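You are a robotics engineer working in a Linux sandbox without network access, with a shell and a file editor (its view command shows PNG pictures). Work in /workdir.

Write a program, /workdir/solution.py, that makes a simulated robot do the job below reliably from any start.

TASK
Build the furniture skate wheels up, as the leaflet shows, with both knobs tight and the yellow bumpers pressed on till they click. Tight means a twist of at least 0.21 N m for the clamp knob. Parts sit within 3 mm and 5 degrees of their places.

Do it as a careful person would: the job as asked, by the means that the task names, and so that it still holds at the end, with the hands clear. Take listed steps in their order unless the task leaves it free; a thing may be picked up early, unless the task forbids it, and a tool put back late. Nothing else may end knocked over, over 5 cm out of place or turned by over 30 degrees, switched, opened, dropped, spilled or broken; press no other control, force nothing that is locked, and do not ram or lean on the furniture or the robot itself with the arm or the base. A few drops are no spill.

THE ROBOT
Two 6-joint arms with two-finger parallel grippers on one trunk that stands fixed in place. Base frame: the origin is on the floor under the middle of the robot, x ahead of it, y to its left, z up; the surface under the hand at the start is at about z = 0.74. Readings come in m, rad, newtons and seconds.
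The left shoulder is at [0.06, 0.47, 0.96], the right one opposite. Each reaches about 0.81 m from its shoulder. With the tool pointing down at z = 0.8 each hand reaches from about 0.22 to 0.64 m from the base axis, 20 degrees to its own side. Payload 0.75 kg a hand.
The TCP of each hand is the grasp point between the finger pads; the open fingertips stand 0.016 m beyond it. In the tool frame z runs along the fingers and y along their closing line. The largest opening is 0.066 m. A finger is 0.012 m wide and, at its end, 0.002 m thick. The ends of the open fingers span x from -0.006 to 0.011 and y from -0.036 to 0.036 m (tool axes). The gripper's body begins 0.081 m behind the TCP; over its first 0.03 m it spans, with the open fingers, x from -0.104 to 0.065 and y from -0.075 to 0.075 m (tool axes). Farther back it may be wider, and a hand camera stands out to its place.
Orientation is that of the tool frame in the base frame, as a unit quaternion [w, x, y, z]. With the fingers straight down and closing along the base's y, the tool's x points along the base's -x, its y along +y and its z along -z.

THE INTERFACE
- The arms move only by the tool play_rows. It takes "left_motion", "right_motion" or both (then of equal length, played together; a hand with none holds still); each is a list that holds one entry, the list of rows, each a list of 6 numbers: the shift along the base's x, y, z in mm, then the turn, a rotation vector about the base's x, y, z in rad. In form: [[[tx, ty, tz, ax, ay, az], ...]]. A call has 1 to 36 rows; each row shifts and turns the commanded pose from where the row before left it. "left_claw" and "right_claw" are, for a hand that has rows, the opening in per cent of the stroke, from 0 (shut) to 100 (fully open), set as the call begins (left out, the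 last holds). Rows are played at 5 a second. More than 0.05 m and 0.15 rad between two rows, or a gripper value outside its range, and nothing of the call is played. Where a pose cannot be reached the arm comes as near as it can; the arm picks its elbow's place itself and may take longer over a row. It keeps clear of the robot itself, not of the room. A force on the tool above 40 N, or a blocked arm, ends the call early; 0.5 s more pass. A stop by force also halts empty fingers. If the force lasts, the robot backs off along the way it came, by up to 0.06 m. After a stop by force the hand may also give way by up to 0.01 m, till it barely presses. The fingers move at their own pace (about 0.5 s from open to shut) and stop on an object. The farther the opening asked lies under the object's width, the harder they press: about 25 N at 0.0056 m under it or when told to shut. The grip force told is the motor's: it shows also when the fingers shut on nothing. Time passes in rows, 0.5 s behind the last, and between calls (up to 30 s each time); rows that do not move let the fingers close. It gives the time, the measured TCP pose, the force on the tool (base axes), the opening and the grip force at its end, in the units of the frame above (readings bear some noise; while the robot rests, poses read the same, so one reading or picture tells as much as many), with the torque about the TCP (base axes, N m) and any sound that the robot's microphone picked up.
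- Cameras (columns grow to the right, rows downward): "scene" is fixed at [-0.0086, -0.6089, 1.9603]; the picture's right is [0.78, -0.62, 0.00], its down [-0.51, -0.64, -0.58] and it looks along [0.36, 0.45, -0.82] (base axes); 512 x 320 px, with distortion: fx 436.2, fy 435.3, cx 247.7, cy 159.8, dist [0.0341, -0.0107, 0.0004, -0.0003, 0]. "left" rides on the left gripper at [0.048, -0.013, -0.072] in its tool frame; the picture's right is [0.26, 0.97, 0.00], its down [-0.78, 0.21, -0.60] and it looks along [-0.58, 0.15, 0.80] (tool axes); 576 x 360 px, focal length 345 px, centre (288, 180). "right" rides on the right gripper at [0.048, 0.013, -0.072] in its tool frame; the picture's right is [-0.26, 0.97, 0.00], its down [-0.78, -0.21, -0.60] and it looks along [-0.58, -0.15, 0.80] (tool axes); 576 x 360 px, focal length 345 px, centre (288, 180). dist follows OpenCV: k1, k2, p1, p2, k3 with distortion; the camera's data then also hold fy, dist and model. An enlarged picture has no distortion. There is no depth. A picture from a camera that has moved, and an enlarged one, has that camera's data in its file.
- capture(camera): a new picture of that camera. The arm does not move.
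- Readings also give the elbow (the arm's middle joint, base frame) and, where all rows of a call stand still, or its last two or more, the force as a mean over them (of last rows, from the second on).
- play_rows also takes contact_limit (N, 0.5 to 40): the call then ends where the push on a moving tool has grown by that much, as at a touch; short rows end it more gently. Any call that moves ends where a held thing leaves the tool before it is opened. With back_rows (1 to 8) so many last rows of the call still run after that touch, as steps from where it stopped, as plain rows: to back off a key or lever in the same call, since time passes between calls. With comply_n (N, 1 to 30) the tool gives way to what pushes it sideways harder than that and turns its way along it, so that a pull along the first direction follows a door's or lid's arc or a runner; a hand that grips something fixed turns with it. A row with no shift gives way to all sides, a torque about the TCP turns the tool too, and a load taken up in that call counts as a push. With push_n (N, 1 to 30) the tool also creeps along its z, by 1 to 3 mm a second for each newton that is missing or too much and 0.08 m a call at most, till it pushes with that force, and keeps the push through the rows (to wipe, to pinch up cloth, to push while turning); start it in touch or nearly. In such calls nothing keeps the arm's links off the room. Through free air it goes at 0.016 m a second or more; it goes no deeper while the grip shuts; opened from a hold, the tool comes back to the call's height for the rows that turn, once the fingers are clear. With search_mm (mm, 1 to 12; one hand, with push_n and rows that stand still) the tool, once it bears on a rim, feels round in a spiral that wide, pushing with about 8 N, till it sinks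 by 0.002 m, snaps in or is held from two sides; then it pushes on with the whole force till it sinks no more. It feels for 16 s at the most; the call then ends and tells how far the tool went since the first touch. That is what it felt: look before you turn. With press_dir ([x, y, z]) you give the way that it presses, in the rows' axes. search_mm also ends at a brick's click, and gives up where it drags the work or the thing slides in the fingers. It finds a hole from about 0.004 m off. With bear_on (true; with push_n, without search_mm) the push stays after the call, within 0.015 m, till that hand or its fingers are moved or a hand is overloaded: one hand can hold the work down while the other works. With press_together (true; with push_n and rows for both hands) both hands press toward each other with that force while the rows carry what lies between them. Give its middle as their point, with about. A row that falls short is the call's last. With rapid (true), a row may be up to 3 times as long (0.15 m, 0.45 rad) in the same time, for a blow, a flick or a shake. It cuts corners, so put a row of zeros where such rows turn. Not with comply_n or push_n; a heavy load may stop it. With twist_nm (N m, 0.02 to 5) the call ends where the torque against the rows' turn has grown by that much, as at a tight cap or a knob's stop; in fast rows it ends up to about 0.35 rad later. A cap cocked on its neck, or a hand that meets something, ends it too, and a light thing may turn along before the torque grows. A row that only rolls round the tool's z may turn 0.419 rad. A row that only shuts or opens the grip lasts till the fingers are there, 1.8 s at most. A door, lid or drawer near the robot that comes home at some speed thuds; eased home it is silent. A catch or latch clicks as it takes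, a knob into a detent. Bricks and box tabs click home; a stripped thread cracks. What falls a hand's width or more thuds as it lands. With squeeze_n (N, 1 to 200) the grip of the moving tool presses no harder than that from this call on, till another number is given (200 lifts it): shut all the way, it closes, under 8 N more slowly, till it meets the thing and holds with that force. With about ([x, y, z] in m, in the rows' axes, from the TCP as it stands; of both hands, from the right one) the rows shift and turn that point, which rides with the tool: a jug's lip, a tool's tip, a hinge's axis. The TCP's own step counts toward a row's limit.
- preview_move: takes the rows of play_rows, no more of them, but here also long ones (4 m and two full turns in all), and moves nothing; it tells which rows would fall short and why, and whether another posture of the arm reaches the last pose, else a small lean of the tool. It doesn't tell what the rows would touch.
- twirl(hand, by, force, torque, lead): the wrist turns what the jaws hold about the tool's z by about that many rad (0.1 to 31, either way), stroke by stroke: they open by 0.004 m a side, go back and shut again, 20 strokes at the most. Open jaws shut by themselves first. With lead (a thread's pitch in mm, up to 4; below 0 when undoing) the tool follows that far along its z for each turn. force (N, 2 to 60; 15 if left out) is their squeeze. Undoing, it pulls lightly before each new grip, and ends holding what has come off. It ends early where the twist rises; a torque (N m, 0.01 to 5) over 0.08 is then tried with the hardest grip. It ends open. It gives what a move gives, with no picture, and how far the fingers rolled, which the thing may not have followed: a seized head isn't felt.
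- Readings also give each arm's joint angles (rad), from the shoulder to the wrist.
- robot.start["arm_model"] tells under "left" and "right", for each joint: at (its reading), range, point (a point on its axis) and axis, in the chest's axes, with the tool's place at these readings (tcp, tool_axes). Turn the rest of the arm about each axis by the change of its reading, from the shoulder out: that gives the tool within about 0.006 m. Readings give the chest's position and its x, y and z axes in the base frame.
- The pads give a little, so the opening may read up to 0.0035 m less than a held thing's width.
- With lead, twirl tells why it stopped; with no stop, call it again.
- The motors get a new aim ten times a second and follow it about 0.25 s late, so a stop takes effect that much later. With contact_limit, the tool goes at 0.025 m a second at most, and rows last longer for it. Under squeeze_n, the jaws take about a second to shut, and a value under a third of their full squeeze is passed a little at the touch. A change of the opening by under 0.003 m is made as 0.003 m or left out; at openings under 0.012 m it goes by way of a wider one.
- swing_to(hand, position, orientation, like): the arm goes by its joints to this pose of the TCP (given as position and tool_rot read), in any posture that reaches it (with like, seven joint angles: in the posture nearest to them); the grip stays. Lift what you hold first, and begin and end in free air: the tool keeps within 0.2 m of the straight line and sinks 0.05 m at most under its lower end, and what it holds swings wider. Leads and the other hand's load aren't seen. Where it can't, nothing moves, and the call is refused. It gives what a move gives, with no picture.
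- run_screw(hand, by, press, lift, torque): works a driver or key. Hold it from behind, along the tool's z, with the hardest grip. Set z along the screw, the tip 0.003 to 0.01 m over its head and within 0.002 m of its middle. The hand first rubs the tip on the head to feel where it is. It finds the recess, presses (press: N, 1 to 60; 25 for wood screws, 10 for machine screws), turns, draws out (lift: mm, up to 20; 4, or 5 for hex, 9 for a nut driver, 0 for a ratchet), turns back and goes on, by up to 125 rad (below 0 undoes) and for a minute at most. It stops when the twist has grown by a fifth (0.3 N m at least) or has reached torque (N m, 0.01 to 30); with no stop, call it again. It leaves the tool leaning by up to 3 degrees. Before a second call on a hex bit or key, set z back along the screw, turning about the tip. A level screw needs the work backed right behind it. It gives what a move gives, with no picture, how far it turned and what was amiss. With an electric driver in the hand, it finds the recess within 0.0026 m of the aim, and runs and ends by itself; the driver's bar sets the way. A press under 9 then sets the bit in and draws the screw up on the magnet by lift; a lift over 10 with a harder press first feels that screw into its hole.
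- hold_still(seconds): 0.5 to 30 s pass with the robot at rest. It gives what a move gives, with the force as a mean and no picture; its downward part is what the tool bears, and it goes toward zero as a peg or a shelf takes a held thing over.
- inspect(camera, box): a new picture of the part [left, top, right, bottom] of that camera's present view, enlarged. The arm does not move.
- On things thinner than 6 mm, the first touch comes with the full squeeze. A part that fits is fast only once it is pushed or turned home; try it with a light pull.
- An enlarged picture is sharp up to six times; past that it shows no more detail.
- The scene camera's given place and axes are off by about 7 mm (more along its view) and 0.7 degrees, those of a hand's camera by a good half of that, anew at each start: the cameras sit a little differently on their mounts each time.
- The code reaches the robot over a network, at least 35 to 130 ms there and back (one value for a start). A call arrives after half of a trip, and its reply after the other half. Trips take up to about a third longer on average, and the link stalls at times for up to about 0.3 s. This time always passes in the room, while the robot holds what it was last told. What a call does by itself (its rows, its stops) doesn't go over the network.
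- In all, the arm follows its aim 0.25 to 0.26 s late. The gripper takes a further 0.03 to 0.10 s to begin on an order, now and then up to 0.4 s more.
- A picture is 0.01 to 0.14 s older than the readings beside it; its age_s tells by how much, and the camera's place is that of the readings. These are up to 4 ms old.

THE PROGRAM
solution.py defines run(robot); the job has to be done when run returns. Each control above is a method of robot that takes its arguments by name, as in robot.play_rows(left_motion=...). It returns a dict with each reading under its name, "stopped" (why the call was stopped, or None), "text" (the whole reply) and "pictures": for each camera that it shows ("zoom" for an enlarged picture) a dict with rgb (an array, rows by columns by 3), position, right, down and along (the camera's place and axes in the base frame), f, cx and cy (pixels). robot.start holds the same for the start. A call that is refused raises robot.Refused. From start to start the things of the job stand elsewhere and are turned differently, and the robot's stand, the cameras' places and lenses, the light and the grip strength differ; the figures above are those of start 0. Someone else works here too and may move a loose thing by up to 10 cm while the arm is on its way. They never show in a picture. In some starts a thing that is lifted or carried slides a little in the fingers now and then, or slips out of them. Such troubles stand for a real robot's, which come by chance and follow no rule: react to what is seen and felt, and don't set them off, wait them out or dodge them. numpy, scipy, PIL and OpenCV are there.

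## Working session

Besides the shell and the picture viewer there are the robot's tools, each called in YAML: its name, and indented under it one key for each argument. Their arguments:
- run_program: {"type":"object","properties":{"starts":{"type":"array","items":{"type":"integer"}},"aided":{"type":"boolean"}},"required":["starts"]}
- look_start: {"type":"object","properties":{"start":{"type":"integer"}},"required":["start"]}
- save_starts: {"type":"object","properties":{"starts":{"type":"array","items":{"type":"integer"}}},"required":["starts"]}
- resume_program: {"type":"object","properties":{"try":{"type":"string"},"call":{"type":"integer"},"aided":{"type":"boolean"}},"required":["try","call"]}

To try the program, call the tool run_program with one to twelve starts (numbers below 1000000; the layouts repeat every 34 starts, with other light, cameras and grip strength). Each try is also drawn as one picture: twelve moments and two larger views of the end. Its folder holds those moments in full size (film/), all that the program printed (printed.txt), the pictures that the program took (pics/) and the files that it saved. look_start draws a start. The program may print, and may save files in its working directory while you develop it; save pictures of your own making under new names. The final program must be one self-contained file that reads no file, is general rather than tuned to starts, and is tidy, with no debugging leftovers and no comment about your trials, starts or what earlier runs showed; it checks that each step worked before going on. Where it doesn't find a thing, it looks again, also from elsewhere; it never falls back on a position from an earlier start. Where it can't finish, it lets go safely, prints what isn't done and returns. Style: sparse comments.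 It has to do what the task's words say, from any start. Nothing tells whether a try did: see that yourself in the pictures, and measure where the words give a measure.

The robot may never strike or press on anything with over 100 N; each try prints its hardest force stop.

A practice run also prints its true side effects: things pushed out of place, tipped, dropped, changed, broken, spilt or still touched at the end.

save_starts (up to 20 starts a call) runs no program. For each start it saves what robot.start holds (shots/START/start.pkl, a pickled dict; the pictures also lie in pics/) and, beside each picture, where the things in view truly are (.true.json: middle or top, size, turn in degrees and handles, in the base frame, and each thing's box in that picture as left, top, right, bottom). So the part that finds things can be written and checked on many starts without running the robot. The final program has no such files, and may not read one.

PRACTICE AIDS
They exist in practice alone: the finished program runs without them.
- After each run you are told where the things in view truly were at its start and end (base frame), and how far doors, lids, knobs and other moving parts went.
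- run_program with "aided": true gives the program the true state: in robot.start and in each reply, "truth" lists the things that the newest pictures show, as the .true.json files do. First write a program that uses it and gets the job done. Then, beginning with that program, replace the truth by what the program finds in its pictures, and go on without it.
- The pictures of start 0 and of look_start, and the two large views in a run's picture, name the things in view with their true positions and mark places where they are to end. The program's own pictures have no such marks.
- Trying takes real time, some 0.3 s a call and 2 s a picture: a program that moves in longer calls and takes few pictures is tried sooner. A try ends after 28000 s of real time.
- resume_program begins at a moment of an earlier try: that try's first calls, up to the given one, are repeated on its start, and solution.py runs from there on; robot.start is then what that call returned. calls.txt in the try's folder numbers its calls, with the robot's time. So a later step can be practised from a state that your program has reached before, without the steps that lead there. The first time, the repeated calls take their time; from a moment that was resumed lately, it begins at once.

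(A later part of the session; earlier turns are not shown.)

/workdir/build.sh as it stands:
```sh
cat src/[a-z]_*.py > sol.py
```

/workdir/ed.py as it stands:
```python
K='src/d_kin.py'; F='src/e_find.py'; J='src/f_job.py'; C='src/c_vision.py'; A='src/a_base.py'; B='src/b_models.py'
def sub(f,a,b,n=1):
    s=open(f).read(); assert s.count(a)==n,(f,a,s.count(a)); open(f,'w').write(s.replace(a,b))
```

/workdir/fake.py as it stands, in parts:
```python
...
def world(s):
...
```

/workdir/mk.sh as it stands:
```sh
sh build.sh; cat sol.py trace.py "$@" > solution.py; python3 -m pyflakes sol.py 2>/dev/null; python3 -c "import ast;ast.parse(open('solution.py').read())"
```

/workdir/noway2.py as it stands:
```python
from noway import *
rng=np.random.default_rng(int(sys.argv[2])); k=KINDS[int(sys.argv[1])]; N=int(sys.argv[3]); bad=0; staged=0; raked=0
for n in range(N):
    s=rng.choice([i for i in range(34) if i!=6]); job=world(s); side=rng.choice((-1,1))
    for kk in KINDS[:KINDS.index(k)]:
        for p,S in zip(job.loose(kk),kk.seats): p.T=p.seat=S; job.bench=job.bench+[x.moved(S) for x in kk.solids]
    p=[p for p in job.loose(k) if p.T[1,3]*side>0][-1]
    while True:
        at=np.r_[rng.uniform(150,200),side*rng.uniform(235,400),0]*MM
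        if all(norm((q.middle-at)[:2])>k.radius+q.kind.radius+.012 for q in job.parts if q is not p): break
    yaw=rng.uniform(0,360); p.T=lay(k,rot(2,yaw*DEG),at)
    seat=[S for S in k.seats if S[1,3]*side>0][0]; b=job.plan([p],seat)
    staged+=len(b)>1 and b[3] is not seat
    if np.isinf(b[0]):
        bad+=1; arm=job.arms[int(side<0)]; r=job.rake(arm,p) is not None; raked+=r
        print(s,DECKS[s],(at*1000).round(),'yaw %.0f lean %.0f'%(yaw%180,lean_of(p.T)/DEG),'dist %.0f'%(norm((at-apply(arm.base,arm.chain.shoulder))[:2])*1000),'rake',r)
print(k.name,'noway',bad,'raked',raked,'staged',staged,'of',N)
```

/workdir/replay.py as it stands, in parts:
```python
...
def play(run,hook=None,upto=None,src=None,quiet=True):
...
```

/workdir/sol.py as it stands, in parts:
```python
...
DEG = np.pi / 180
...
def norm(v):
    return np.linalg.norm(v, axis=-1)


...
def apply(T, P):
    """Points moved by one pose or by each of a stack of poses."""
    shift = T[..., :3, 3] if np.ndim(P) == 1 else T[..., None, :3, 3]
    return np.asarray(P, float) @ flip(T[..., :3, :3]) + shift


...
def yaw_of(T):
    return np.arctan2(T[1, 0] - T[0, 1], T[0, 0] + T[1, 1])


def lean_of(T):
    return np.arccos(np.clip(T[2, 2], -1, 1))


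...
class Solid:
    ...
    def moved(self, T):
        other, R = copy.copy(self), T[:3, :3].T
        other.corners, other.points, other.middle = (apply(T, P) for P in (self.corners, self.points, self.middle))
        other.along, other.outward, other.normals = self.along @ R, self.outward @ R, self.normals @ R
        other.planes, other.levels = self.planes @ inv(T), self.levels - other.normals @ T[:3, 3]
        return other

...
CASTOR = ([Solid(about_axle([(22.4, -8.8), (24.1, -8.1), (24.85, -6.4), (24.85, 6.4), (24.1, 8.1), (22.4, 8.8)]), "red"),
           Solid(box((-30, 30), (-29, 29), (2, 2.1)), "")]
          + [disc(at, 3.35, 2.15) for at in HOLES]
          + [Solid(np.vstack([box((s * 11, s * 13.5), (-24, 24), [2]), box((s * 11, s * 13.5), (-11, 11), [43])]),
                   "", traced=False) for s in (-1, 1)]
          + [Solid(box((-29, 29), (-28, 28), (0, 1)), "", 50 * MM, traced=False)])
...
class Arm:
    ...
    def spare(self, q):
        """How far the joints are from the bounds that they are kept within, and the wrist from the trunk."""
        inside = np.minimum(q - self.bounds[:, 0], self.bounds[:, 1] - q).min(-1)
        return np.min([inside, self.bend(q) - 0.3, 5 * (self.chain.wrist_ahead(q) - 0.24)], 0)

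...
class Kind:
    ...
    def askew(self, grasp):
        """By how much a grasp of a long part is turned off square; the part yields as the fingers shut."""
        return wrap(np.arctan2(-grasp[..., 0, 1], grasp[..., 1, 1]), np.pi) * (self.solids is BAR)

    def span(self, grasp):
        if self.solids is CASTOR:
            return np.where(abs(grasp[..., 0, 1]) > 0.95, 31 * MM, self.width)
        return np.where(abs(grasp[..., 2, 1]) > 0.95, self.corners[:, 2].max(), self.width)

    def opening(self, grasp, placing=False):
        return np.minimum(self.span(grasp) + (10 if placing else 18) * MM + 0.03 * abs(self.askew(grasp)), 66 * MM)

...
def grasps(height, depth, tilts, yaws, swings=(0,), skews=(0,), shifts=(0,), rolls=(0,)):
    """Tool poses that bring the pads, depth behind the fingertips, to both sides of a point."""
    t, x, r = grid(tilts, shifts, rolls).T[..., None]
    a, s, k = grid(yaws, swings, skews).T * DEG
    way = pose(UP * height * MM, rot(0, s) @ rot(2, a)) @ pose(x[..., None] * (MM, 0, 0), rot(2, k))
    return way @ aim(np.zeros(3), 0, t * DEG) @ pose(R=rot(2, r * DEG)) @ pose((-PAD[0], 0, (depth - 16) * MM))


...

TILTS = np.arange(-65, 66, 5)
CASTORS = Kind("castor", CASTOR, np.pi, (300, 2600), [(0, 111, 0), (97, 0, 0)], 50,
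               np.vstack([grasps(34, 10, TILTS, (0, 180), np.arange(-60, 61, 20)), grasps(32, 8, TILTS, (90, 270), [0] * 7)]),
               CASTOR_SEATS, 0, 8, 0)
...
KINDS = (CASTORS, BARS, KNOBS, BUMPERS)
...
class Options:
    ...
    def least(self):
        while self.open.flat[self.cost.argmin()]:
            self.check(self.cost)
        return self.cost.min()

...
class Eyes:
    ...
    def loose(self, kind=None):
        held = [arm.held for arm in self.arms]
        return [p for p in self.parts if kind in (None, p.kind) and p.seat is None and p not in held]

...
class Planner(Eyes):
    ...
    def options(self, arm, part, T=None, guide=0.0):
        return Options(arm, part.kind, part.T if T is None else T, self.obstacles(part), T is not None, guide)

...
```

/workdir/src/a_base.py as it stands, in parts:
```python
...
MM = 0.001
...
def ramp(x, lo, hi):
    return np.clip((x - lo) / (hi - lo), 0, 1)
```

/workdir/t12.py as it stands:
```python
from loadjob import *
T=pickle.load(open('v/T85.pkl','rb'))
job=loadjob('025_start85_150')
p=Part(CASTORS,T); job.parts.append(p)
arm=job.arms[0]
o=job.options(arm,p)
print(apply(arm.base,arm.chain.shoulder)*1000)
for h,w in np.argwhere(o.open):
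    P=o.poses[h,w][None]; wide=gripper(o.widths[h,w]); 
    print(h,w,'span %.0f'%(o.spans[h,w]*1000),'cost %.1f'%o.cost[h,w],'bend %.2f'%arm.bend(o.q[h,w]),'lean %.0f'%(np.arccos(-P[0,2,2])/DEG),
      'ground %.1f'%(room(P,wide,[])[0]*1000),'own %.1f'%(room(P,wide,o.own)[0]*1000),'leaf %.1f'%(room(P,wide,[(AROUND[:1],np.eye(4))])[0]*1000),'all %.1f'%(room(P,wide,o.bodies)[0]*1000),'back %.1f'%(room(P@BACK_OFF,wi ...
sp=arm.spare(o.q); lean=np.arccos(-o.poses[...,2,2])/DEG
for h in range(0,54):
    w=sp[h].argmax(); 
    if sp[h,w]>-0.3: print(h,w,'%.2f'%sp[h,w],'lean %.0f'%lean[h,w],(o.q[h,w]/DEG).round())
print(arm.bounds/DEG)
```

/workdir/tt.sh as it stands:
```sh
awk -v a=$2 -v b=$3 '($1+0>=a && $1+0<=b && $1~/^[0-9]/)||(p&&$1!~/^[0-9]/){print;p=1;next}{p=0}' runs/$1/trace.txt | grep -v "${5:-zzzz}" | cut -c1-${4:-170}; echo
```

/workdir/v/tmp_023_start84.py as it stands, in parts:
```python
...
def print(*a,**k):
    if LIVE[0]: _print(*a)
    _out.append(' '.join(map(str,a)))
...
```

```bash
cd /workdir; kill -- -$(cat /tmp/bash_jobs.1000/fa96b3e67a42/pid); python3 - <<'E'
s=open('noway2.py').read()
s=s.replace("""    while True:
        at=""","""    for _ in range(200):
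        at=""").replace("""    yaw=rng""","""    else: continue
    yaw=rng""").replace("'rake',r)","'rake',r,flush=True)")
open('noway2.py','w').write(s)
E
export OMP_NUM_THREADS=1 OPENBLAS_NUM_THREADS=1; time timeout 550 python3 noway2.py 0 1 100 > v/n0.txt; cat v/n0.txt
```

```text
16 (585, 30) [198. 259.   0.] yaw 162 lean 0 dist 745 rake False
22 (585, 30) [177. 289.   0.] yaw 104 lean 15 dist 718 rake False
3 (585, 30) [194. 257.   0.] yaw 105 lean 0 dist 742 rake False
27 (585, -20) [ 195. -238.    0.] yaw 109 lean 0 dist 751 rake False
16 (585, 30) [187. 348.   0.] yaw 114 lean 12 dist 718 rake False
7 (585, 30) [198. 388.   0.] yaw 111 lean 0 dist 725 rake False
28 (585, 30) [ 188. -274.    0.] yaw 145 lean 12 dist 748 rake False
27 (585, -20) [ 195. -241.    0.] yaw 113 lean 0 dist 750 rake False
7 (585, 30) [196. 244.   0.] yaw 80 lean 0 dist 748 rake False
23 (535, -120) [197. 276.   0.] yaw 46 lean 0 dist 742 rake False
3 (585, 30) [ 179. -251.    0.] yaw 147 lean 12 dist 747 rake False
16 (585, 30) [ 188. -242.    0.] yaw 139 lean 12 dist 758 rake False
castor noway 12 raked 0 staged 3 of 100
real	1m0.100s
user	0m58.428s
sys	0m0.819s
```

```bash
cd /workdir; cp -r src src_old7; python3 - <<'E'
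from ed import *
sub(F,"""        return np.minimum(self.span(grasp) + (10 if placing else 18) * MM + 0.03 * abs(self.askew(grasp)), 66 * MM)""",
"""        steep = (self.solids is CASTOR) * ramp(abs(grasp[..., 2, 1]), 0.65, 0.87)
        return np.minimum(self.span(grasp) + (10 if placing else 18 - 9 * steep) * MM + 0.03 * abs(self.askew(grasp)), 66 * MM)""")
sub(F,"""grasps(34, 10, TILTS, (0, 180), np.arange(-60, 61, 20)), grasps(32, 8, TILTS, (90, 270), [0] * 7)])""",
"""grasps(34, 10, TILTS, (0, 180), SWINGS), grasps(32, 8, TILTS, (90, 270), 0 * SWINGS)])""")
sub(F,"""TILTS = np.arange(-65, 66, 5)
""","""TILTS, SWINGS = np.arange(-65, 66, 5), np.array([-60, -50, -40, -20, 0, 20, 40, 50, 60])
""")
E
grep -n "def ramp" -A3 src/a_base.py; sh mk.sh; export OMP_NUM_THREADS=1 OPENBLAS_NUM_THREADS=1; python3 t12.py | head -24;  timeout 550 python3 noway2.py 0 1 100
```

```text
130:def ramp(x, lo, hi):
131-    return np.clip((x - lo) / (hi - lo), 0, 1)
[-478.1   540.26  186.16]
10 9 span 50 cost 4.5 bend 0.57 lean 50 ground 3.1 own -2.7 leaf 3.1 all 3.1 back 22.5
11 9 span 50 cost 4.2 bend 0.60 lean 50 ground 2.6 own -2.5 leaf 2.6 all 2.6 back 23.8
12 0 span 50 cost 5.0 bend 0.57 lean 51 ground 4.5 own -2.4 leaf 4.5 all 4.5 back 24.6
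12 9 span 50 cost 4.4 bend 0.61 lean 50 ground 3.2 own -2.4 leaf 3.2 all 3.2 back 24.6
13 0 span 50 cost 4.7 bend 0.60 lean 50 ground 4.0 own -2.2 leaf 4.0 all 4.0 back 29.2
13 9 span 50 cost 4.1 bend 0.60 lean 50 ground 3.7 own -2.2 leaf 3.7 all 3.7 back 32.2
14 0 span 50 cost 4.8 bend 0.61 lean 50 ground 3.3 own -2.4 leaf 3.3 all 3.3 back 30.6
15 0 span 50 cost 4.6 bend 0.59 lean 50 ground 2.6 own -2.3 leaf 2.6 all 2.6 back 31.7
52 9 span 31 cost 2.7 bend 0.63 lean 50 ground -6.6 own -6.6 leaf -6.6 all -13.6 back 26.0
52 10 span 31 cost 2.7 bend 0.63 lean 50 ground -6.6 own -6.6 leaf -6.6 all -13.6 back 26.0
52 11 span 31 cost 2.7 bend 0.63 lean 50 ground -6.6 own -6.6 leaf -6.6 all -13.6 back 26.0
52 12 span 31 cost 2.7 bend 0.63 lean 50 ground -6.6 own -6.6 leaf -6.6 all -13.6 back 26.0
52 13 span 31 cost 2.7 bend 0.63 lean 50 ground -6.6 own -6.6 leaf -6.6 all -13.6 back 26.0
52 14 span 31 cost 2.7 bend 0.63 lean 50 ground -6.6 own -6.6 leaf -6.6 all -13.6 back 26.0
52 15 span 31 cost 2.7 bend 0.63 lean 50 ground -6.6 own -6.6 leaf -6.6 all -13.6 back 26.0
52 16 span 31 cost 2.7 bend 0.63 lean 50 ground -6.6 own -6.6 leaf -6.6 all -13.6 back 26.0
52 17 span 31 cost 2.7 bend 0.63 lean 50 ground -6.6 own -6.6 leaf -6.6 all -13.6 back 26.0
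0 13 -0.19 lean 60 [-37.  78.  24.  58.  98. -94.]
1 13 -0.17 lean 56 [-36.  77.  24.  53.  98. -93.]
2 13 -0.15 lean 51 [-35.  76.  24.  48.  97. -92.]
3 13 -0.13 lean 46 [-34.  75.  24.  44.  97. -91.]
4 13 -0.12 lean 41 [-33.  74.  24.  39.  96. -90.]
5 13 -0.10 lean 36 [-32.  74.  24.  34.  96. -89.]
16 (585, 30) [198. 259.   0.] yaw 162 lean 0 dist 745 rake False
22 (585, 30) [177. 289.   0.] yaw 104 lean 15 dist 718 rake False
3 (585, 30) [194. 257.   0.] yaw 105 lean 0 dist 742 rake False
27 (585, -20) [ 195. -238.    0.] yaw 109 lean 0 dist 751 rake False
16 (585, 30) [187. 348.   0.] yaw 114 lean 12 dist 718 rake False
7 (585, 30) [198. 388.   0.] yaw 111 lean 0 dist 725 rake False
28 (585, 30) [ 188. -274.    0.] yaw 145 lean 12 dist 748 rake False
27 (585, -20) [ 195. -241.    0.] yaw 113 lean 0 dist 750 rake False
7 (585, 30) [196. 244.   0.] yaw 80 lean 0 dist 748 rake False
23 (535, -120) [197. 276.   0.] yaw 46 lean 0 dist 742 rake False
3 (585, 30) [ 179. -251.    0.] yaw 147 lean 12 dist 747 rake False
16 (585, 30) [ 188. -242.    0.] yaw 139 lean 12 dist 758 rake False
castor noway 12 raked 0 staged 3 of 100
```

```bash
cd /workdir; cp src_old7/*.py src/; sh mk.sh; cat fake.py | head -30; cat > t13.py <<'E'
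from fake import *
np.set_printoptions(precision=2,suppress=True,linewidth=170)
job=world(6)
for a in job.arms: print(a.side,apply(a.base,a.chain.shoulder)*1000,a.chain.upper,a.chain.fore,a.chain.hand,a.chain.kink/DEG,a.chain.limits/DEG)
for p in job.parts: print(p.kind.name,(p.T[:3,3]*1000).round(),'%.0f %.0f'%(yaw_of(p.T)/DEG,lean_of(p.T)/DEG),[round(float(job.options(a,p).least()),1) for a in job.arms])
for k in KINDS:
    for p,S in zip(job.loose(k),k.seats):
        out=[]
        for a in job.arms:
            o=job.options(a,p,S,k.guide); out.append('%s d %.0f open %d spare %.2f least %.1f'%(a.side,norm((S[:3,3]-apply(a.base,a.chain.shoulder))[:2])*1000,o.open.sum(),a.spare(o.q).max(),o.least()))
        print(k.name,S[:3,3]*1000,out)
    for p,S in zip(job.loose(k),k.seats): p.T=p.seat=S; job.bench=job.bench+[x.moved(S) for x in k.solids]
E
python3 t13.py; ls runs/024_start6 runs/007_start6; cat runs/024_start6/printed.txt | head
```

```text
"""A kinematic stand-in with a crude renderer-free world: checks planning only."""
from dev import *
def world(s):
    d=pickle.load(open(f'shots/{s}/start.pkl','rb'))
    class R: start=d; Refused=KeyError
    job=Job(R)
    for a in job.arms: a.base=inv(deck_pose(s)); a.mount=inv(a.read)@View(d['pictures'][a.side]).T
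    for n,c,yaw,tilt in truth_parts(s):
        k=[k for k in KINDS if k.name==n][0]; R_=rot(2,(yaw+90)*DEG)
        if tilt>60: R_=rot(1,-np.pi/2) if k is BUMPERS else rot(0,np.pi/2*-np.sign(c[1]))
        elif tilt>6:
            j=0 if abs(abs(c[0])-.153)<abs(abs(c[1])-.439) else 1
            R_=exp(np.cross(UP,np.eye(3)[j]*np.sign(c[j]))*tilt*DEG)@R_
        T=pose(c,R_)@pose(-UP*CENTRE[n]*MM); job.parts.append(Part(k,k.resting(R_,apply(T,k.middle))[0]))
    return job
if __name__=='__main__':
    import sys,time
    for s in map(int,sys.argv[1:]):
        job=world(s); out=[]; t=time.time()
        for kind in KINDS:
            for seat in sorted(kind.seats,key=lambda T:(-T[1,3],-T[0,3])):
                o=kind.name[0] if kind is not KNOBS else 'K'
                for _ in range(3):
                    try: _,arm,part,goal,first,last=job.plan(job.candidates(kind,seat),seat)
                    except ValueError: o+='XXX'; break
                    sg=lambda T:np.arccos(-T[2,2])/DEG*np.sign(T[2,0])
                    o+='%s%s%.0f/%.0f'%('' if arm.sign*seat[1,3]>0 else '!','' if goal is seat else '*',sg(part.T@first),sg(goal@last)); part.T=goal
                    part.moves+=1
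                    if goal is seat: part.seat=seat; job.bench=job.bench+[x.moved(goal) for x in kind.solids]; break
                    o+='>'
left [-575.  390.  185.] 0.30590145326491314 0.299908479799392 0.1997224295345611 11.225771929805497 [[-175.  175.]
 [-104.   70.]
 [   2.  178.]
 [-175.  175.]
 [-105.  126.]
 [-175.  175.]]
right [-575. -550.  185.] 0.3058873776122927 0.30003146561130256 0.19972414153640117 11.229885675958684 [[-175.  175.]
 [-104.   70.]
 [   2.  178.]
 [-175.  175.]
 [-105.  126.]
 [-175.  175.]]
castor [-15. 235. -21.] 0 0 [0.2, inf]
castor [144. 347. -21.] 150 0 [1.3, inf]
castor [ -15. -235.  -21.] 0 0 [inf, 0.3]
castor [ -31. -439.  -21.] 6 0 [inf, 0.3]
keeper bar [ 30. 325. -21.] 0 0 [0.3, inf]
keeper bar [  63. -307.  -21.] 165 0 [inf, 1.5]
bumper [-203.  242.  -35.] -127 0 [0.2, inf]
bumper [-96. 354. -21.] 94 0 [0.2, inf]
bumper [-142. -232.  -21.] -105 0 [inf, 0.2]
bumper [-100. -379.  -21.] -79 0 [inf, 0.2]
clamp knob [  0. 431. -21.] -148 0 [0.2, inf]
clamp knob [  95. -377.  -21.] 83 0 [inf, 0.6]
castor [-64. -85.   0.] ['left d 698 open 39 spare 0.19 least 1.2', 'right d 691 open 49 spare 0.21 least 1.1']
castor [-64.  85.   0.] ['left d 595 open 282 spare 0.43 least 0.2', 'right d 815 open 0 spare -0.08 least inf']
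castor [ 64. -85.   0.] ['left d 796 open 0 spare -0.08 least inf', 'right d 790 open 0 spare -0.08 least inf']
castor [64. 85.  0.] ['left d 708 open 40 spare 0.17 least 1.1', 'right d 901 open 0 spare -0.08 least inf']
keeper bar [  0. -85.   3.] ['left d 746 open 0 spare 0.10 least inf', 'right d 739 open 0 spare 0.13 least inf']
keeper bar [ 0. 85.  3.] ['left d 651 open 20 spare 0.34 least 0.4', 'right d 857 open 0 spare -0.08 least inf']
clamp knob [  0. -85.  15.] ['left d 746 open 12 spare 0.06 least inf', 'right d 739 open 19 spare 0.09 least inf']
clamp knob [ 0. 85. 15.] ['left d 651 open 125 spare 0.34 least 0.3', 'right d 857 open 0 spare -0.08 least inf']
bumper [ -87. -137.    0.] ['left d 718 open 28 spare 0.11 least inf', 'right d 639 open 139 spare 0.32 least 0.3']
bumper [-87. 137.   0.] ['left d 550 open 360 spare 0.49 least 0.2', 'right d 843 open 0 spare -0.08 least inf']
bumper [  87. -137.    0.] ['left d 846 open 0 spare -0.08 least inf', 'right d 780 open 0 spare -0.08 least inf']
bumper [ 87. 137.   0.] ['left d 709 open 40 spare 0.15 least 1.1', 'right d 954 open 0 spare -0.08 least inf']
runs/007_start6:
calls.txt
film
film.png
log.pkl
pics
printed.txt
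solution.py

runs/024_start6:
calls.txt
film
film.png
log.pkl
pics
printed.txt
solution.py
trace.txt
 21  43.0   found bumper sc 0.94 n 32 shown 1.00 at [-100.5 -379.0 -20.9] yaw -1 lean 0.4 x [-0.1 0.1 0.1 -0.3 0.2 -0.5]
 24  49.1 look left share 1.00 n 94 x [-1.7 0.5 0.9 -0.2 -0.0 0.0] sd [0.5 2.5 1.1 0.6 0.6 0.1]
 26  52.4   eased miss [-0.2 -1.0 -0.8 0.6 -0.3 0.2] F [-5.4, 4.9, 4.7] M [0.2, 0.06, 0.04] w 0.0 tq -0.00
 27  53.2   eased miss [-2.1 0.6 0.3 0.7 -0.3 0.3] F [-7.2, 5.5, 4.0] M [0.12, -0.04, -0.02] w 0.0 tq -0.05
 28  54.0   eased miss [-5.4 1.4 1.2 0.8 -0.4 0.5] F [-8.6, 7.3, 3.5] M [-0.16, -0.1, -0.12] w 0.0 tq -0.08
 29  54.7   eased miss [-5.5 4.4 3.1 0.6 -0.8 0.8] F [-11.6, 8.1, 4.0] M [-0.15, -0.06, -0.14] w 0.0 tq -0.10
 30  55.5   eased miss [-5.7 7.0 4.8 0.5 -1.0 1.3] F [-14.6, 8.1, 4.2] M [-0.2, -0.03, -0.14] w 0.0 tq -0.09
 31  56.3   eased miss [-5.8 11.2 4.8 0.5 -1.2 1.7] F [-15.8, 5.9, 5.6] M [0.1, 0.09, -0.01] w 0.0 tq -0.03
 32  57.0   eased miss [-5.8 13.4 5.0 0.7 -1.3 2.1] F [-19.6, 7.1, 6.3] M [0.07, 0.08, -0.07] w 0.0 tq -0.08
 33  57.8   eased miss [-5.8 17.6 4.9 0.7 -1.3 2.6] F [-21.8, 8.5, 8.6] M [-0.1, 0.03, -0.13] w 0.0 tq -0.10
```

```bash
cd /workdir; grep -nE "PLAN|^[a-z]|STUDY|!|shoved|sweep" runs/025_start79/trace.txt | cut -c1-180 | sed -n 1,90p
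```

```text
45: 27  61.7 PLAN castor [64.0 -85.0 0.0] right cost 2.2 from [-15.1 -235.3 -20.3]  lean 40 q [ 36  41  92 -62  25 -94] -> lean 44 q [  39   63   44  -21   32 -123]
64: 49  89.8 PLAN castor [-64.0 -85.0 0.0] right cost 7.6 from [150.6 -282.3 -20.5]  lean 44 q [ 20  61  53 -16  23 131] -> lean 20 q [  47   55   51  -17   61 -129]
83: 71 129.8 PLAN castor [64.0 85.0 0.0] left cost 1.5 from [-14.9 235.1 -20.6]  lean 30 q [-27  38  92  34  29 129] -> lean 36 q [-32  59  48   2  41 145]
102: 94 161.8 PLAN castor [-64.0 85.0 0.0] left cost 2.0 from [137.8 270.3 -20.7]  lean 49 q [-17  57  64  40  17 164] -> lean 45 q [-48  43  86  65  39  86]
120:113 187.2 PLAN keeper bar [0.0 85.0 3.0] left cost 2.2 from [72.8 447.6 -22.7]  lean 17 q [ -4  60  50  16  64 104] -> lean 30 q [-40  55  58  27  49 128]
145:142 224.5 PLAN keeper bar [0.0 -85.0 3.0] right cost 1.7 from [51.7 -325.4 -20.7]  lean 30 q [  19   46   81  -13   24 -163] -> lean 30 q [  45   64   39  -25   57 -127]
164:166 257.3 PLAN clamp knob [0.0 -85.0 15.0] left cost 3.2 from [-29.9 416.0 -20.9] STAGE [-215.0 -120.0 -35.0] lean 26 q [ -6  32 105  24  22 145] -> lean 25 q [-64  58  55  16 
175:183 285.0 PLAN clamp knob [0.0 -85.0 15.0] right cost 1.2 from [-216.0 -117.4 -36.2]  lean 35 q [ 43  34 111  74  21  71] -> lean 35 q [ 31  59  47  30  51 119]
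195:207 328.6   sweep right 30 29.99999999999998
343:572 ! stopped in row 6 (right hand): the torque grew by the amount asked; th []
394:635 1048.2 STUDY clamp knob 3 []
412:653 1083.2 STUDY clamp knob 3 []
420:663 !  ['right hand out of reach, approached as far as the arm can: row 27 (row 27: the arm is stretched; short by 0.013 m and 0.087 rad)']
429:674 1131.2 STUDY clamp knob 0 []
439:688 1157.8 STUDY clamp knob 1 []
442:691 1167.5 STUDY clamp knob 0 []
452:703 1191.0 STUDY clamp knob 2 rank 0.35 n 31 at [-55.5 -67.1 9.4] yaw -149 lean 76.3 afloat -2.7 []
461:715 1213.5 STUDY clamp knob 0 []
466:723 1228.3 STUDY clamp knob 3 rank 0.33 n 78 at [88.5 -477.1 -9.1] yaw -177 lean 178.9 afloat -0.4 []
486:749 1277.4 STUDY clamp knob 2 rank 0.33 n 53 at [68.0 117.7 30.4] yaw 93 lean 32.7 afloat 24.7 []
508:771 1321.2 STUDY clamp knob 3 []
516:781 1342.3 STUDY clamp knob 3 []
531:802 1388.2 STUDY clamp knob 0 []
539:814 1408.9 STUDY clamp knob 2 rank 0.41 n 41 at [-56.9 -66.9 9.4] yaw -159 lean 67.3 afloat -0.4 []
547:826 1433.8 STUDY clamp knob 2 rank 0.35 n 33 at [-78.9 -88.5 28.1] yaw -94 lean 170.2 afloat -0.2 []
559:844 1475.7 STUDY clamp knob 3 rank 0.38 n 89 at [88.0 -471.0 -7.2] yaw -53 lean 150.4 afloat -1.9 []
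580:869 1523.8 STUDY clamp knob 3 rank 0.25 n 35 at [34.7 83.1 25.1] yaw -49 lean 171.0 afloat -2.8 []
597:887 1557.4 STUDY clamp knob 0 []
606:900 1585.2 STUDY clamp knob 1 []
612:910 1602.5 STUDY clamp knob 2 []
636:937 1660.3 STUDY clamp knob 0 []
642:947 1677.3 STUDY clamp knob 1 []
660:969 1724.7 STUDY clamp knob 2 rank 0.72 n 106 at [85.2 -460.9 -18.9] yaw -91 lean 88.8 afloat 1.0 []
661:969 1724.7 PLAN clamp knob [0.0 85.0 15.0] right cost 5.5 from [85.2 -460.9 -18.9] STAGE [-229.8 47.7 -18.2] lean 30 q [ 11  57  60 -34  51 -73] -> lean 23 q [  65   58   55  -
674:986 1757.9 PLAN clamp knob [0.0 85.0 15.0] left cost 2.8 from [-230.9 52.4 -18.7]  lean 35 q [-37  48  80 -37  67 128] -> lean 55 q [-22  53  71 -70  46 -74]
703:1019 1812.0   sweep left 60 24.99999999999999
785:1212 ! stopped in row 4 (left hand): the torque grew by the amount asked; the []
803:1236 2217.3 PLAN bumper [87.0 137.0 0.0] left cost 1.3 from [-92.1 243.9 -21.0]  lean 40 q [-10  37 106 -64  42 -59] -> lean 40 q [ -22   59   53  -25   36 -137]
822:1255 !  ['heard: snap']
826:1259 2251.9 PLAN bumper [-87.0 137.0 0.0] left cost 0.3 from [-82.4 331.0 -20.9]  lean 15 q [ -8  35  98 -18  46 -96] -> lean 15 q [-29  46  71 -15  63 -94]
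844:1280 !  ['heard: snap']
848:1284 2284.6 PLAN bumper [87.0 -137.0 0.0] right cost 1.6 from [-128.1 -333.9 -20.7]  lean 45 q [  3  39 104  55  57  42] -> lean 45 q [ 27  61  53  30  25 137]
870:1309 !  ['heard: snap']
874:1313 2330.5 PLAN bumper [-87.0 -137.0 0.0] right cost 0.3 from [-105.0 -224.8 -21.0]  lean 15 q [ 30  37  94  14  37 131] -> lean 15 q [ 36  46  72  12  51 132]
903:1345 !  ['heard: snap']
```

```bash
cd /workdir; cat show.py; cat > t14.py <<'E'
import replay,pickle,cv2,numpy as np
keep=[]
def hook(m,n,what,*a):
    if what=='studied' and n in(723,844,969):
        keep.append([(v.rgb,o) for v,o in a[1]])
        pickle.dump([(v.__dict__,o) for v,o in a[1]] if 0 else None,open('/dev/null','wb'))
replay.play('025_start79',hook,970)
rows=[]
for ss in keep:
    ims=[]
    for rgb,o in ss:
        im=np.ascontiguousarray(rgb[:,:,::-1]).astype(np.uint8); cv2.polylines(im,[np.int32(o)],True,(0,255,0),1); ims.append(im)
    while len(ims)<3: ims.append(ims[0]*0)
    rows.append(np.hstack(ims))
cv2.imwrite('v/m.png',np.vstack(rows))
E
time timeout 570 python3 t14.py; cat src/c_vision.py
```

```text
import replay,cv2,sys,numpy as np
log=replay.load(sys.argv[1]); ids=[int(a) for a in sys.argv[2:]]; ims=[]
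for i in ids:
    while not log[i][2]['pictures']: i+=1
    im=cv2.imread(list(log[i][2]['pictures'].values())[0]['file']); cv2.putText(im,str(i),(5,20),0,0.7,(0,255,0),2); ims.append(im)
n=3 if len(ims)>4 else 2
ims+=[ims[0]*0]*(-len(ims)%n)
cv2.imwrite('v/m.png',np.vstack([np.hstack(ims[i:i+n]) for i in range(0,len(ims),n)]))


# ---------------------------------------------------------------- pictures

class View:
    """A picture, its camera's pose, and the solids known to stand in the way."""

    def __init__(self, shot, T=None, cast=(0, 0)):
        self.rgb = shot["rgb"].astype(np.float32)
        self.f, self.centre = shot["f"], np.array([shot["cx"], shot["cy"]]) - 0.5
        self.size = np.array(self.rgb.shape[1::-1])
        self.T = pose(shot["position"], np.c_[shot["right"], shot["down"], shot["along"]]) if T is None else T
        self.screens, self.pivot, self.cov = [], self.T[:3, 3], np.zeros((6, 6))
        r, g, b = np.log(cv2.GaussianBlur(self.rgb, (0, 0), 0.8) + 6).transpose(2, 0, 1)
        self.light, self.tints = g, np.dstack([r - g, b - g])
        r, b = r - cast[0], b - cast[1]
        green = cv2.GaussianBlur(g - (r + b) / 2, (0, 0), 1.5)
        yellow = ramp(g - b - 0.8 * (r - g), 0.45, 0.75) * ramp(r - g, -0.1, 0.05)
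        red = ramp(r - g, 0.55, 0.85)
        blue = ramp(b - r, 0.25, 0.6)
        wood = ramp(r - b, 0.25, 0.6) * (1 - red) * (1 - yellow)
        plain = (1 - red) * (1 - yellow) * (1 - blue)
        dim = plain * (1 - wood) * ramp(g, 4.9, 4.5)
        self.maps = {"yellow": yellow, "red": red, "blue": blue, "wood": wood, "mat": dim,
                     "black": dim * ramp(green, 0.045, 0.005), "dark": plain * ramp(g, 4.7, 3.6),
                     "steel": plain * ramp(r - b, 0.7, 0.2), "shade": -2.5 * g}

    def project(self, P):
        C = apply(inv(self.T), P)
        return self.centre + self.f * C[..., :2] / np.maximum(C[..., 2:], 1e-3)

    def holds(self, uv, rim=0):
        return ((uv >= rim) & (uv <= self.size - 1 - rim)).all(-1)

    def rays(self, uv):
        uv = np.asarray(uv, float)
        return np.concatenate([(uv - self.centre) / self.f, np.ones_like(uv[..., :1])], -1) @ self.T[:3, :3].T

    def on_level(self, uv, z):
        d = self.rays(uv)
        return self.T[:3, 3] + d * (z - self.T[2, 3]) / np.minimum(d[..., 2:], -1e-3)

    def hidden(self, P, bodies):
        out = np.zeros(len(P), bool)
        for solids, T in bodies:
            eye, Q = apply(inv(T), self.T[:3, 3]), apply(inv(T), P)
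            to = np.array([s.middle for s in solids]) - eye
            near = (to ** 2).sum(1) - (unit(Q - eye) @ to.T) ** 2 < np.array([s.radius for s in solids]) ** 2
            for k in np.flatnonzero(near.any(0)):
                out[near[:, k]] |= solids[k].blocks(eye, Q[near[:, k]])
        return out

    def covered(self, bodies):
        """The pixels that some bodies take up."""
        mask = np.zeros(self.size[::-1], np.uint8)
        for solids, T in bodies:
            for solid in solids:
                P = apply(T, solid.corners)
                if (apply(inv(self.T), P)[:, 2] > 0).any():
                    cv2.fillConvexPoly(mask, cv2.convexHull(self.project(P).astype(np.int32)), 1)
        return cv2.dilate(mask, np.ones((7, 7), np.uint8)) > 0

    def doubt_at(self, p):
        L = lever(p - self.pivot)
        return L @ self.cov @ L.T

    def outline(self, solids, T):
        """The visible contour samples of a body: points, picture normals, weights, materials."""
        eye, parts = apply(inv(T), self.T[:3, 3]), []
        for s in solids:
            if s.traced:
                front = s.normals @ eye + s.levels > 0
                rim = front[:, 0] != front[:, 1]
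                use = rim | (front[:, 0] & s.sharp & s.creases)
                parts.append((s.points[use], s.along[use], s.outward[use], np.where(rim[use], s.stuff, "")))
        Q, along, outward, stuff = (np.concatenate(x) for x in zip(*parts))
        P = apply(T, Q)
        uv = self.project(P)
        tangent = self.project(apply(T, Q + along * 0.1)) - uv
        length = np.linalg.norm(tangent, axis=1) + 1e-9
        normal = tangent[:, ::-1] * (1, -1) / length[:, None]
        lifted = apply(T, Q + outward * 0.15 * MM)
        normal *= np.where(((self.project(lifted) - uv) * normal).sum(1) < 0, -1, 1)[:, None]
        keep = self.holds(uv, 3) & (apply(inv(self.T), P)[:, 2] > 0.01)
        clear = lifted + unit(self.T[:3, 3] - P) * MM
        keep[keep] = ~self.hidden(clear[keep], [(solids, T)] + self.screens)
        return Q[keep], normal[keep], np.minimum(length[keep] * 10 / 4, 1), stuff[keep]

    def across(self, image, uv, normal, steps):
        side = normal[:, ::-1] * (1, -1)
        at = (uv[:, None] + steps[:, None] * normal[:, None]).astype(np.float32)
        return sum(cv2.remap(image, at + (k * side[:, None]).astype(np.float32), None, cv2.INTER_LINEAR,
                             borderMode=cv2.BORDER_REPLICATE) for k in (-1, 0, 1)) / 3

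    def edges(self, uv, normal, stuff, reach):
        """How far out along its normal each sample's edge lies, and how clear that edge is."""
        pad = 6
        steps = np.arange(-2 * reach - pad, 2 * reach + pad + 1) / 2
        colour = self.across(self.rgb, uv, normal, steps)
        slope = ndimage.gaussian_filter1d(colour, 1.6, axis=1, order=1)
        change = np.linalg.norm(slope, axis=2)
        tint = slope / (ndimage.gaussian_filter1d(colour, 1.6, axis=1) + 20)
        shade = tint.mean(2, keepdims=True)
        score = np.minimum(np.sqrt(shade[..., 0] ** 2 + 6 * ((tint - shade) ** 2).sum(2)) * 16, 1)
        for name in self.maps.keys() & set(stuff):
            use = stuff == name
            inside = self.across(self.maps[name], uv[use], normal[use], steps)
            glossy = 0.6 * score[use] if name == "black" else 0
            score[use] = np.maximum(-ndimage.gaussian_filter1d(inside, 2.6, axis=1, order=1) * 8, glossy)
        score = np.clip(score, 0, 1)[:, pad:-pad]
        best = (score * np.exp(-0.5 * (steps[pad:-pad] / reach) ** 2)).argmax(1)
        row = np.arange(len(uv))[:, None]
        near = best[:, None] + pad + np.arange(-3, 4)
        top = near[row[:, 0], change[row, near].argmax(1)]
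        a, b, c = change[row, top[:, None] + (-1, 0, 1)].T
        offset = steps[top] + 0.25 * np.clip((a - c) / np.minimum(a - 2 * b + c, -1e-6), -1, 1)
        return offset, ramp(score[row[:, 0], best], 0.08, 0.4)


class Fit:
    """A body's pose, drawn from a guess onto its contours in one or more views.

    cov is the guess's covariance: shift and turn about centre, in the views' axes."""

    def __init__(self, views, solids, guess, cov, centre=None, reaches=(14, 9, 5, 3, 2), start=np.zeros(6)):
        centre = guess[:3, 3] if centre is None else centre
        prior, x = inv(cov), start
        self.cov, self.share, self.count = cov, 0.0, 0.0
        for reach in reaches:
            T, found = twist(x, centre) @ guess, []
            for view in views:
                Q, normal, weight, stuff = view.outline(solids, T)
                if len(Q):
                    uv = view.project(apply(T, Q))
                    offset, clear = view.edges(uv, normal, stuff, reach)
                    found.append((view, Q, normal, weight, clear, (uv * normal).sum(1) + offset))
            if not found:
                break
            scale = max(0.7, reach / 3)
            for _ in range(4):
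                T, H, g, good = twist(x, centre) @ guess, prior.copy(), -prior @ x, 0.0
                for view, Q, normal, weight, clear, seen in found:
                    P = apply(T, Q)
                    miss = seen - (view.project(P) * normal).sum(1)
                    C = apply(inv(view.T), P)
                    push = np.c_[normal, -(normal * C[:, :2]).sum(1) / C[:, 2]] * view.f / C[:, 2:]
                    push = push @ view.T[:3, :3].T
                    J = np.c_[push, np.cross(P - centre - x[:3], push)]
                    w = weight * clear / (1 + (miss / (2 * scale)) ** 2) ** 2 / (2 * scale) ** 2
                    H += (J.T * w) @ J
                    g += (J.T * w) @ miss
                    good += (weight * clear)[abs(miss) < 1.3].sum()
                x = x + np.linalg.solve(H, g)
            self.cov, self.count = np.linalg.inv(H), good
            self.share = good / sum(f[3].sum() for f in found)
        self.x, self.T = x, twist(x, centre) @ guess
real	2m42.633s
user	3m8.716s
sys	0m1.299s
```

View /workdir/v/m.png

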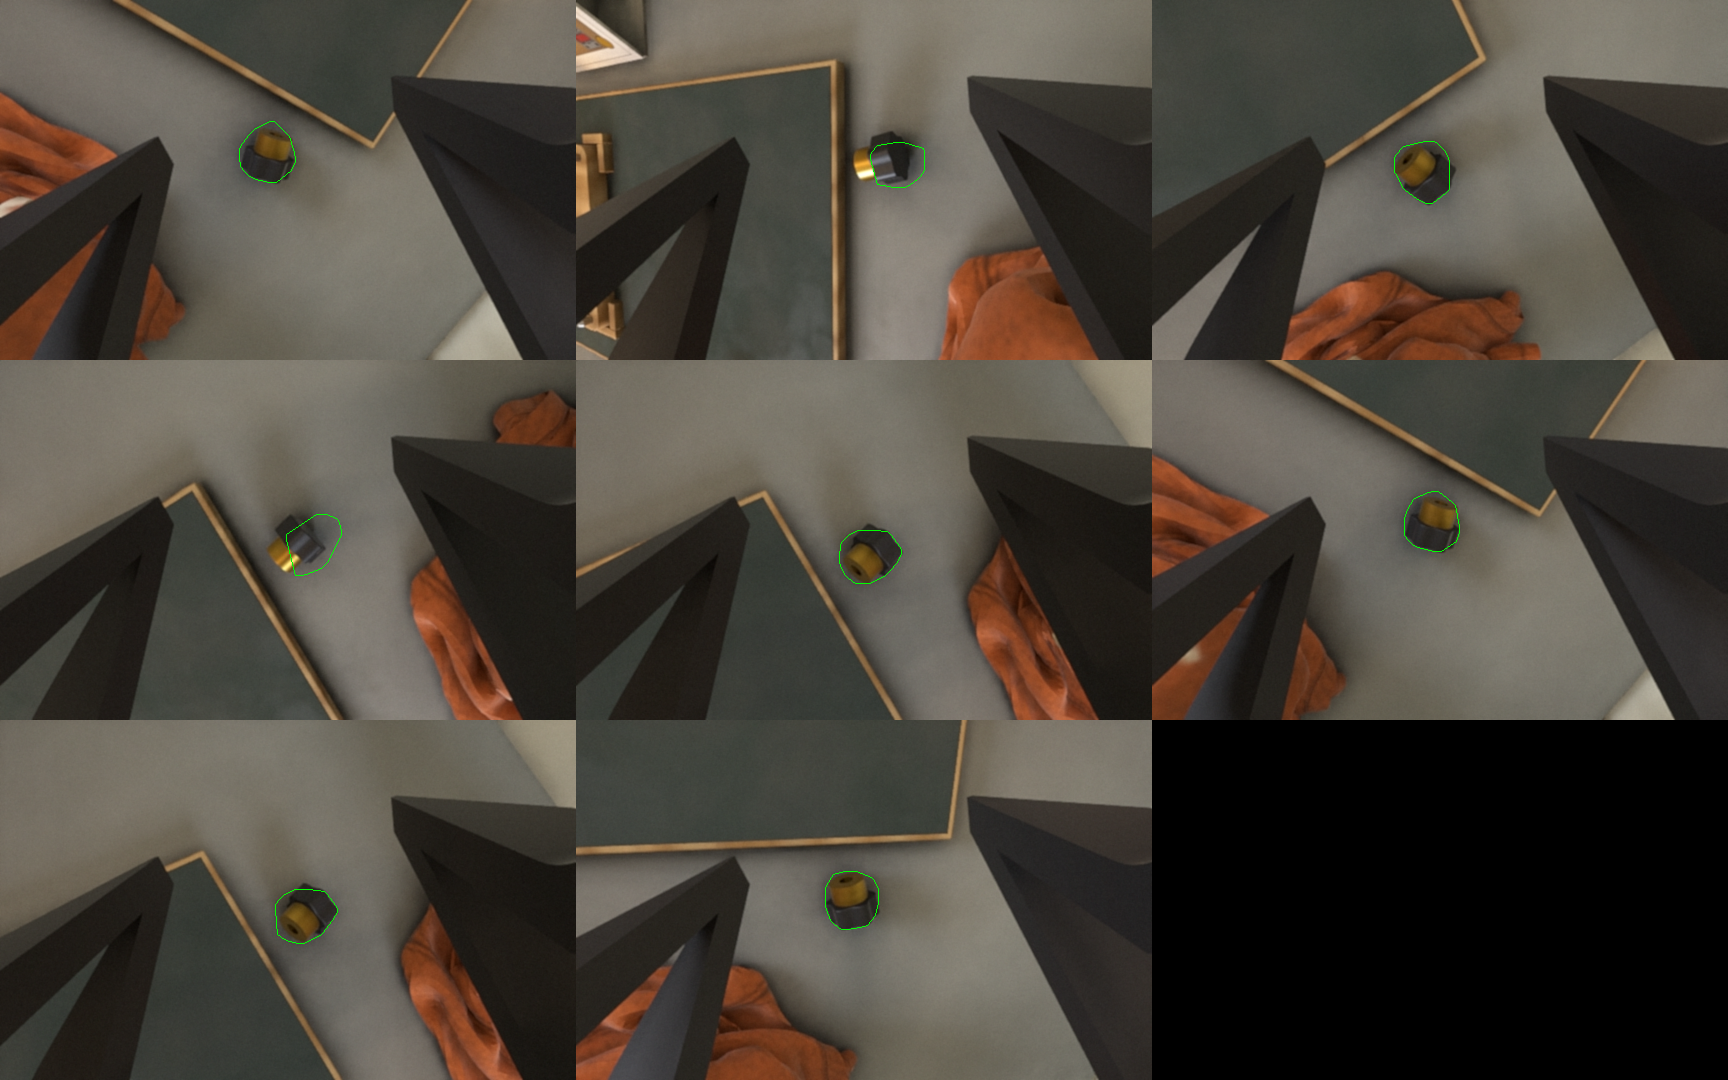

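```bash
cd /workdir; grep -nE "knob" runs/025_start79/trace.txt | grep -E "found|refit" | awk '$1!=""' | grep -E "\-4[4-9][0-9]\." | cut -c1-170 | head -50; sh tt.sh 025_start79 715 723; sh tt.sh 025_start79 836 844;  sh tt.sh 025_start79 960 975; cat views.py | head -30
```

```text
24: 17  43.0   found clamp knob sc 0.55 n 35 shown 0.98 at [86.4 -475.6 -34.8] yaw 10 lean 0.3 x [-1.5 0.0 0.2 0.1 0.3 -4.9]
30: 19  46.6   found clamp knob sc 0.67 n 32 shown 0.98 at [83.2 -461.9 -18.4] yaw -77 lean 90.3 x [0.8 -0.2 0.4 -1.7 -0.4 -17.1]
455:705 1195.3   found clamp knob sc 0.56 n 37 shown 1.00 at [88.5 -474.2 -35.0] yaw 17 lean 0.5 x [0.2 1.1 -0.0 0.4 0.3 -12.7]
553:833 1452.6   found clamp knob sc 0.58 n 39 shown 1.00 at [88.6 -474.4 -35.0] yaw 16 lean 0.5 x [0.2 0.6 -0.0 0.5 -0.1 -14.1]
566:852 1493.0   found clamp knob sc 0.55 n 28 shown 1.00 at [85.0 -475.7 -35.0] yaw 11 lean 0.3 x [0.5 2.2 -0.0 -0.3 -0.1 -3.6]
653:958 1702.4   found clamp knob sc 0.67 n 45 shown 1.00 at [84.5 -461.1 -18.8] yaw -74 lean 89.7 x [-2.1 -6.8 0.2 -2.7 1.2 8.0]
654:958 1702.4   found clamp knob sc 0.58 n 38 shown 0.99 at [88.5 -474.3 -35.1] yaw 17 lean 0.5 x [0.1 0.7 -0.1 0.4 0.2 -13.0]
663:971 1735.5   refit clamp knob sc 0.93 n 70 shown 1.00 at [84.5 -461.9 -17.6] yaw -90 lean 88.6 x [-0.5 -0.9 1.4 0.1 -1.1 0.6]
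715 1213.5 look right share 0.90 n 135 x [-1.8 0.1 -0.4 -0.1 -0.1 0.1] sd [0.9 1.1 1.0 0.2 0.2 0.3]
715 1213.5 STUDY clamp knob 0 []
717 1216.3 look right share 1.00 n 109 x [-0.5 -0.5 -0.3 -0.2 0.1 0.0] sd [0.9 0.9 1.4 0.4 0.3 0.1]
719 1220.2 look right share 0.99 n 79 x [-0.2 -0.3 -0.1 -0.1 0.1 0.1] sd [1.2 0.7 1.3 0.3 0.4 0.1]
721 1225.0 look right share 0.98 n 162 x [-0.4 -0.9 -0.4 -0.0 0.1 0.1] sd [0.8 0.5 1.3 0.2 0.2 0.1]
723 1228.3 look right share 1.00 n 45 x [-0.1 -0.3 0.1 -0.1 0.0 -0.0] sd [0.9 0.9 1.3 0.4 0.4 0.2]
723 1228.3 STUDY clamp knob 3 rank 0.33 n 78 at [88.5 -477.1 -9.1] yaw -177 lean 178.9 afloat -0.4 []

837 1458.3 look right share 1.00 n 53 x [-0.0 -0.1 0.0 -0.0 0.0 0.1] sd [1.0 0.9 1.3 0.4 0.4 0.2]
839 1461.7 look right share 1.00 n 87 x [-0.1 -0.2 -0.2 -0.1 0.1 -0.0] sd [1.1 0.9 1.2 0.3 0.3 0.2]
842 1470.9 look right share 1.00 n 121 x [-0.2 -0.3 -0.2 -0.1 0.1 0.1] sd [0.7 1.0 1.3 0.4 0.2 0.1]
844 1475.7 look right share 1.00 n 79 x [-0.1 -0.1 -0.1 -0.0 0.1 0.0] sd [1.2 0.7 1.2 0.3 0.4 0.1]
844 1475.7 STUDY clamp knob 3 rank 0.38 n 89 at [88.0 -471.0 -7.2] yaw -53 lean 150.4 afloat -1.9 []

960 1705.9 look right share 1.00 n 67 x [-0.0 -0.2 -0.1 -0.1 -0.0 0.1] sd [1.0 1.0 1.3 0.4 0.4 0.2]
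962 1708.2 look right share 1.00 n 56 x [-0.1 0.0 -0.0 0.0 0.1 0.1] sd [0.9 0.9 1.3 0.4 0.4 0.2]
964 1711.5 look right share 1.00 n 88 x [-0.2 -0.1 -0.2 -0.1 0.1 0.1] sd [1.1 0.8 1.2 0.3 0.3 0.2]
967 1720.7 look right share 1.00 n 121 x [0.2 -0.2 -0.1 -0.1 0.2 -0.0] sd [0.7 1.0 1.3 0.4 0.2 0.1]
969 1724.7 look right share 1.00 n 86 x [-0.0 -0.1 0.0 -0.0 0.0 -0.0] sd [1.0 0.8 1.2 0.4 0.4 0.1]
969 1724.7 STUDY clamp knob 2 rank 0.72 n 106 at [85.2 -460.9 -18.9] yaw -91 lean 88.8 afloat 1.0 []
969 1724.7 PLAN clamp knob [0.0 85.0 15.0] right cost 5.5 from [85.2 -460.9 -18.9] STAGE [-229.8 47.7 -18.2] lean 30 q [ 11  57  60 -34  51 -73] -> lean 23 q [  65   58  
971 1735.5 look right share 0.99 n 67 x [0.5 0.3 0.6 0.1 -0.1 -0.1] sd [1.1 0.6 1.1 0.4 0.4 0.2]
971 1735.5   refit clamp knob sc 0.93 n 70 shown 1.00 at [84.5 -461.9 -17.6] yaw -90 lean 88.6 x [-0.5 -0.9 1.4 0.1 -1.1 0.6]
973 1738.6   eased miss [0.6 0.8 -0.8 0.3 0.8 -0.2] F [-12.7, -1.5, 4.1] M [0.0, 0.25, -0.21] w 48.8 tq -0.15
974 1740.2   width 0.03

"""views.py run upto -> v/run.pkl with (call, shot, T, cast, screens' tool, width) for each look"""
import replay,pickle,sys,numpy as np
out=[]
def hook(m,i,what,*a):
    if what=='look':
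        arm,view,fit=a; out.append((i,view.rgb.astype(np.uint8),view.f,view.centre,inv(fit.T)@view.T if view.anchored else view.T,arm.cast.copy(),view.screens[0][1].copy() if not view.anchored else inv(fit.T)@view.screens[0][1],arm.width,fit.cov,view.pivot))
inv=np.linalg.inv
replay.play(sys.argv[1],hook,int(sys.argv[2])); pickle.dump(out,open('v/%s.pkl'%sys.argv[1],'wb')); print(len(out))
```

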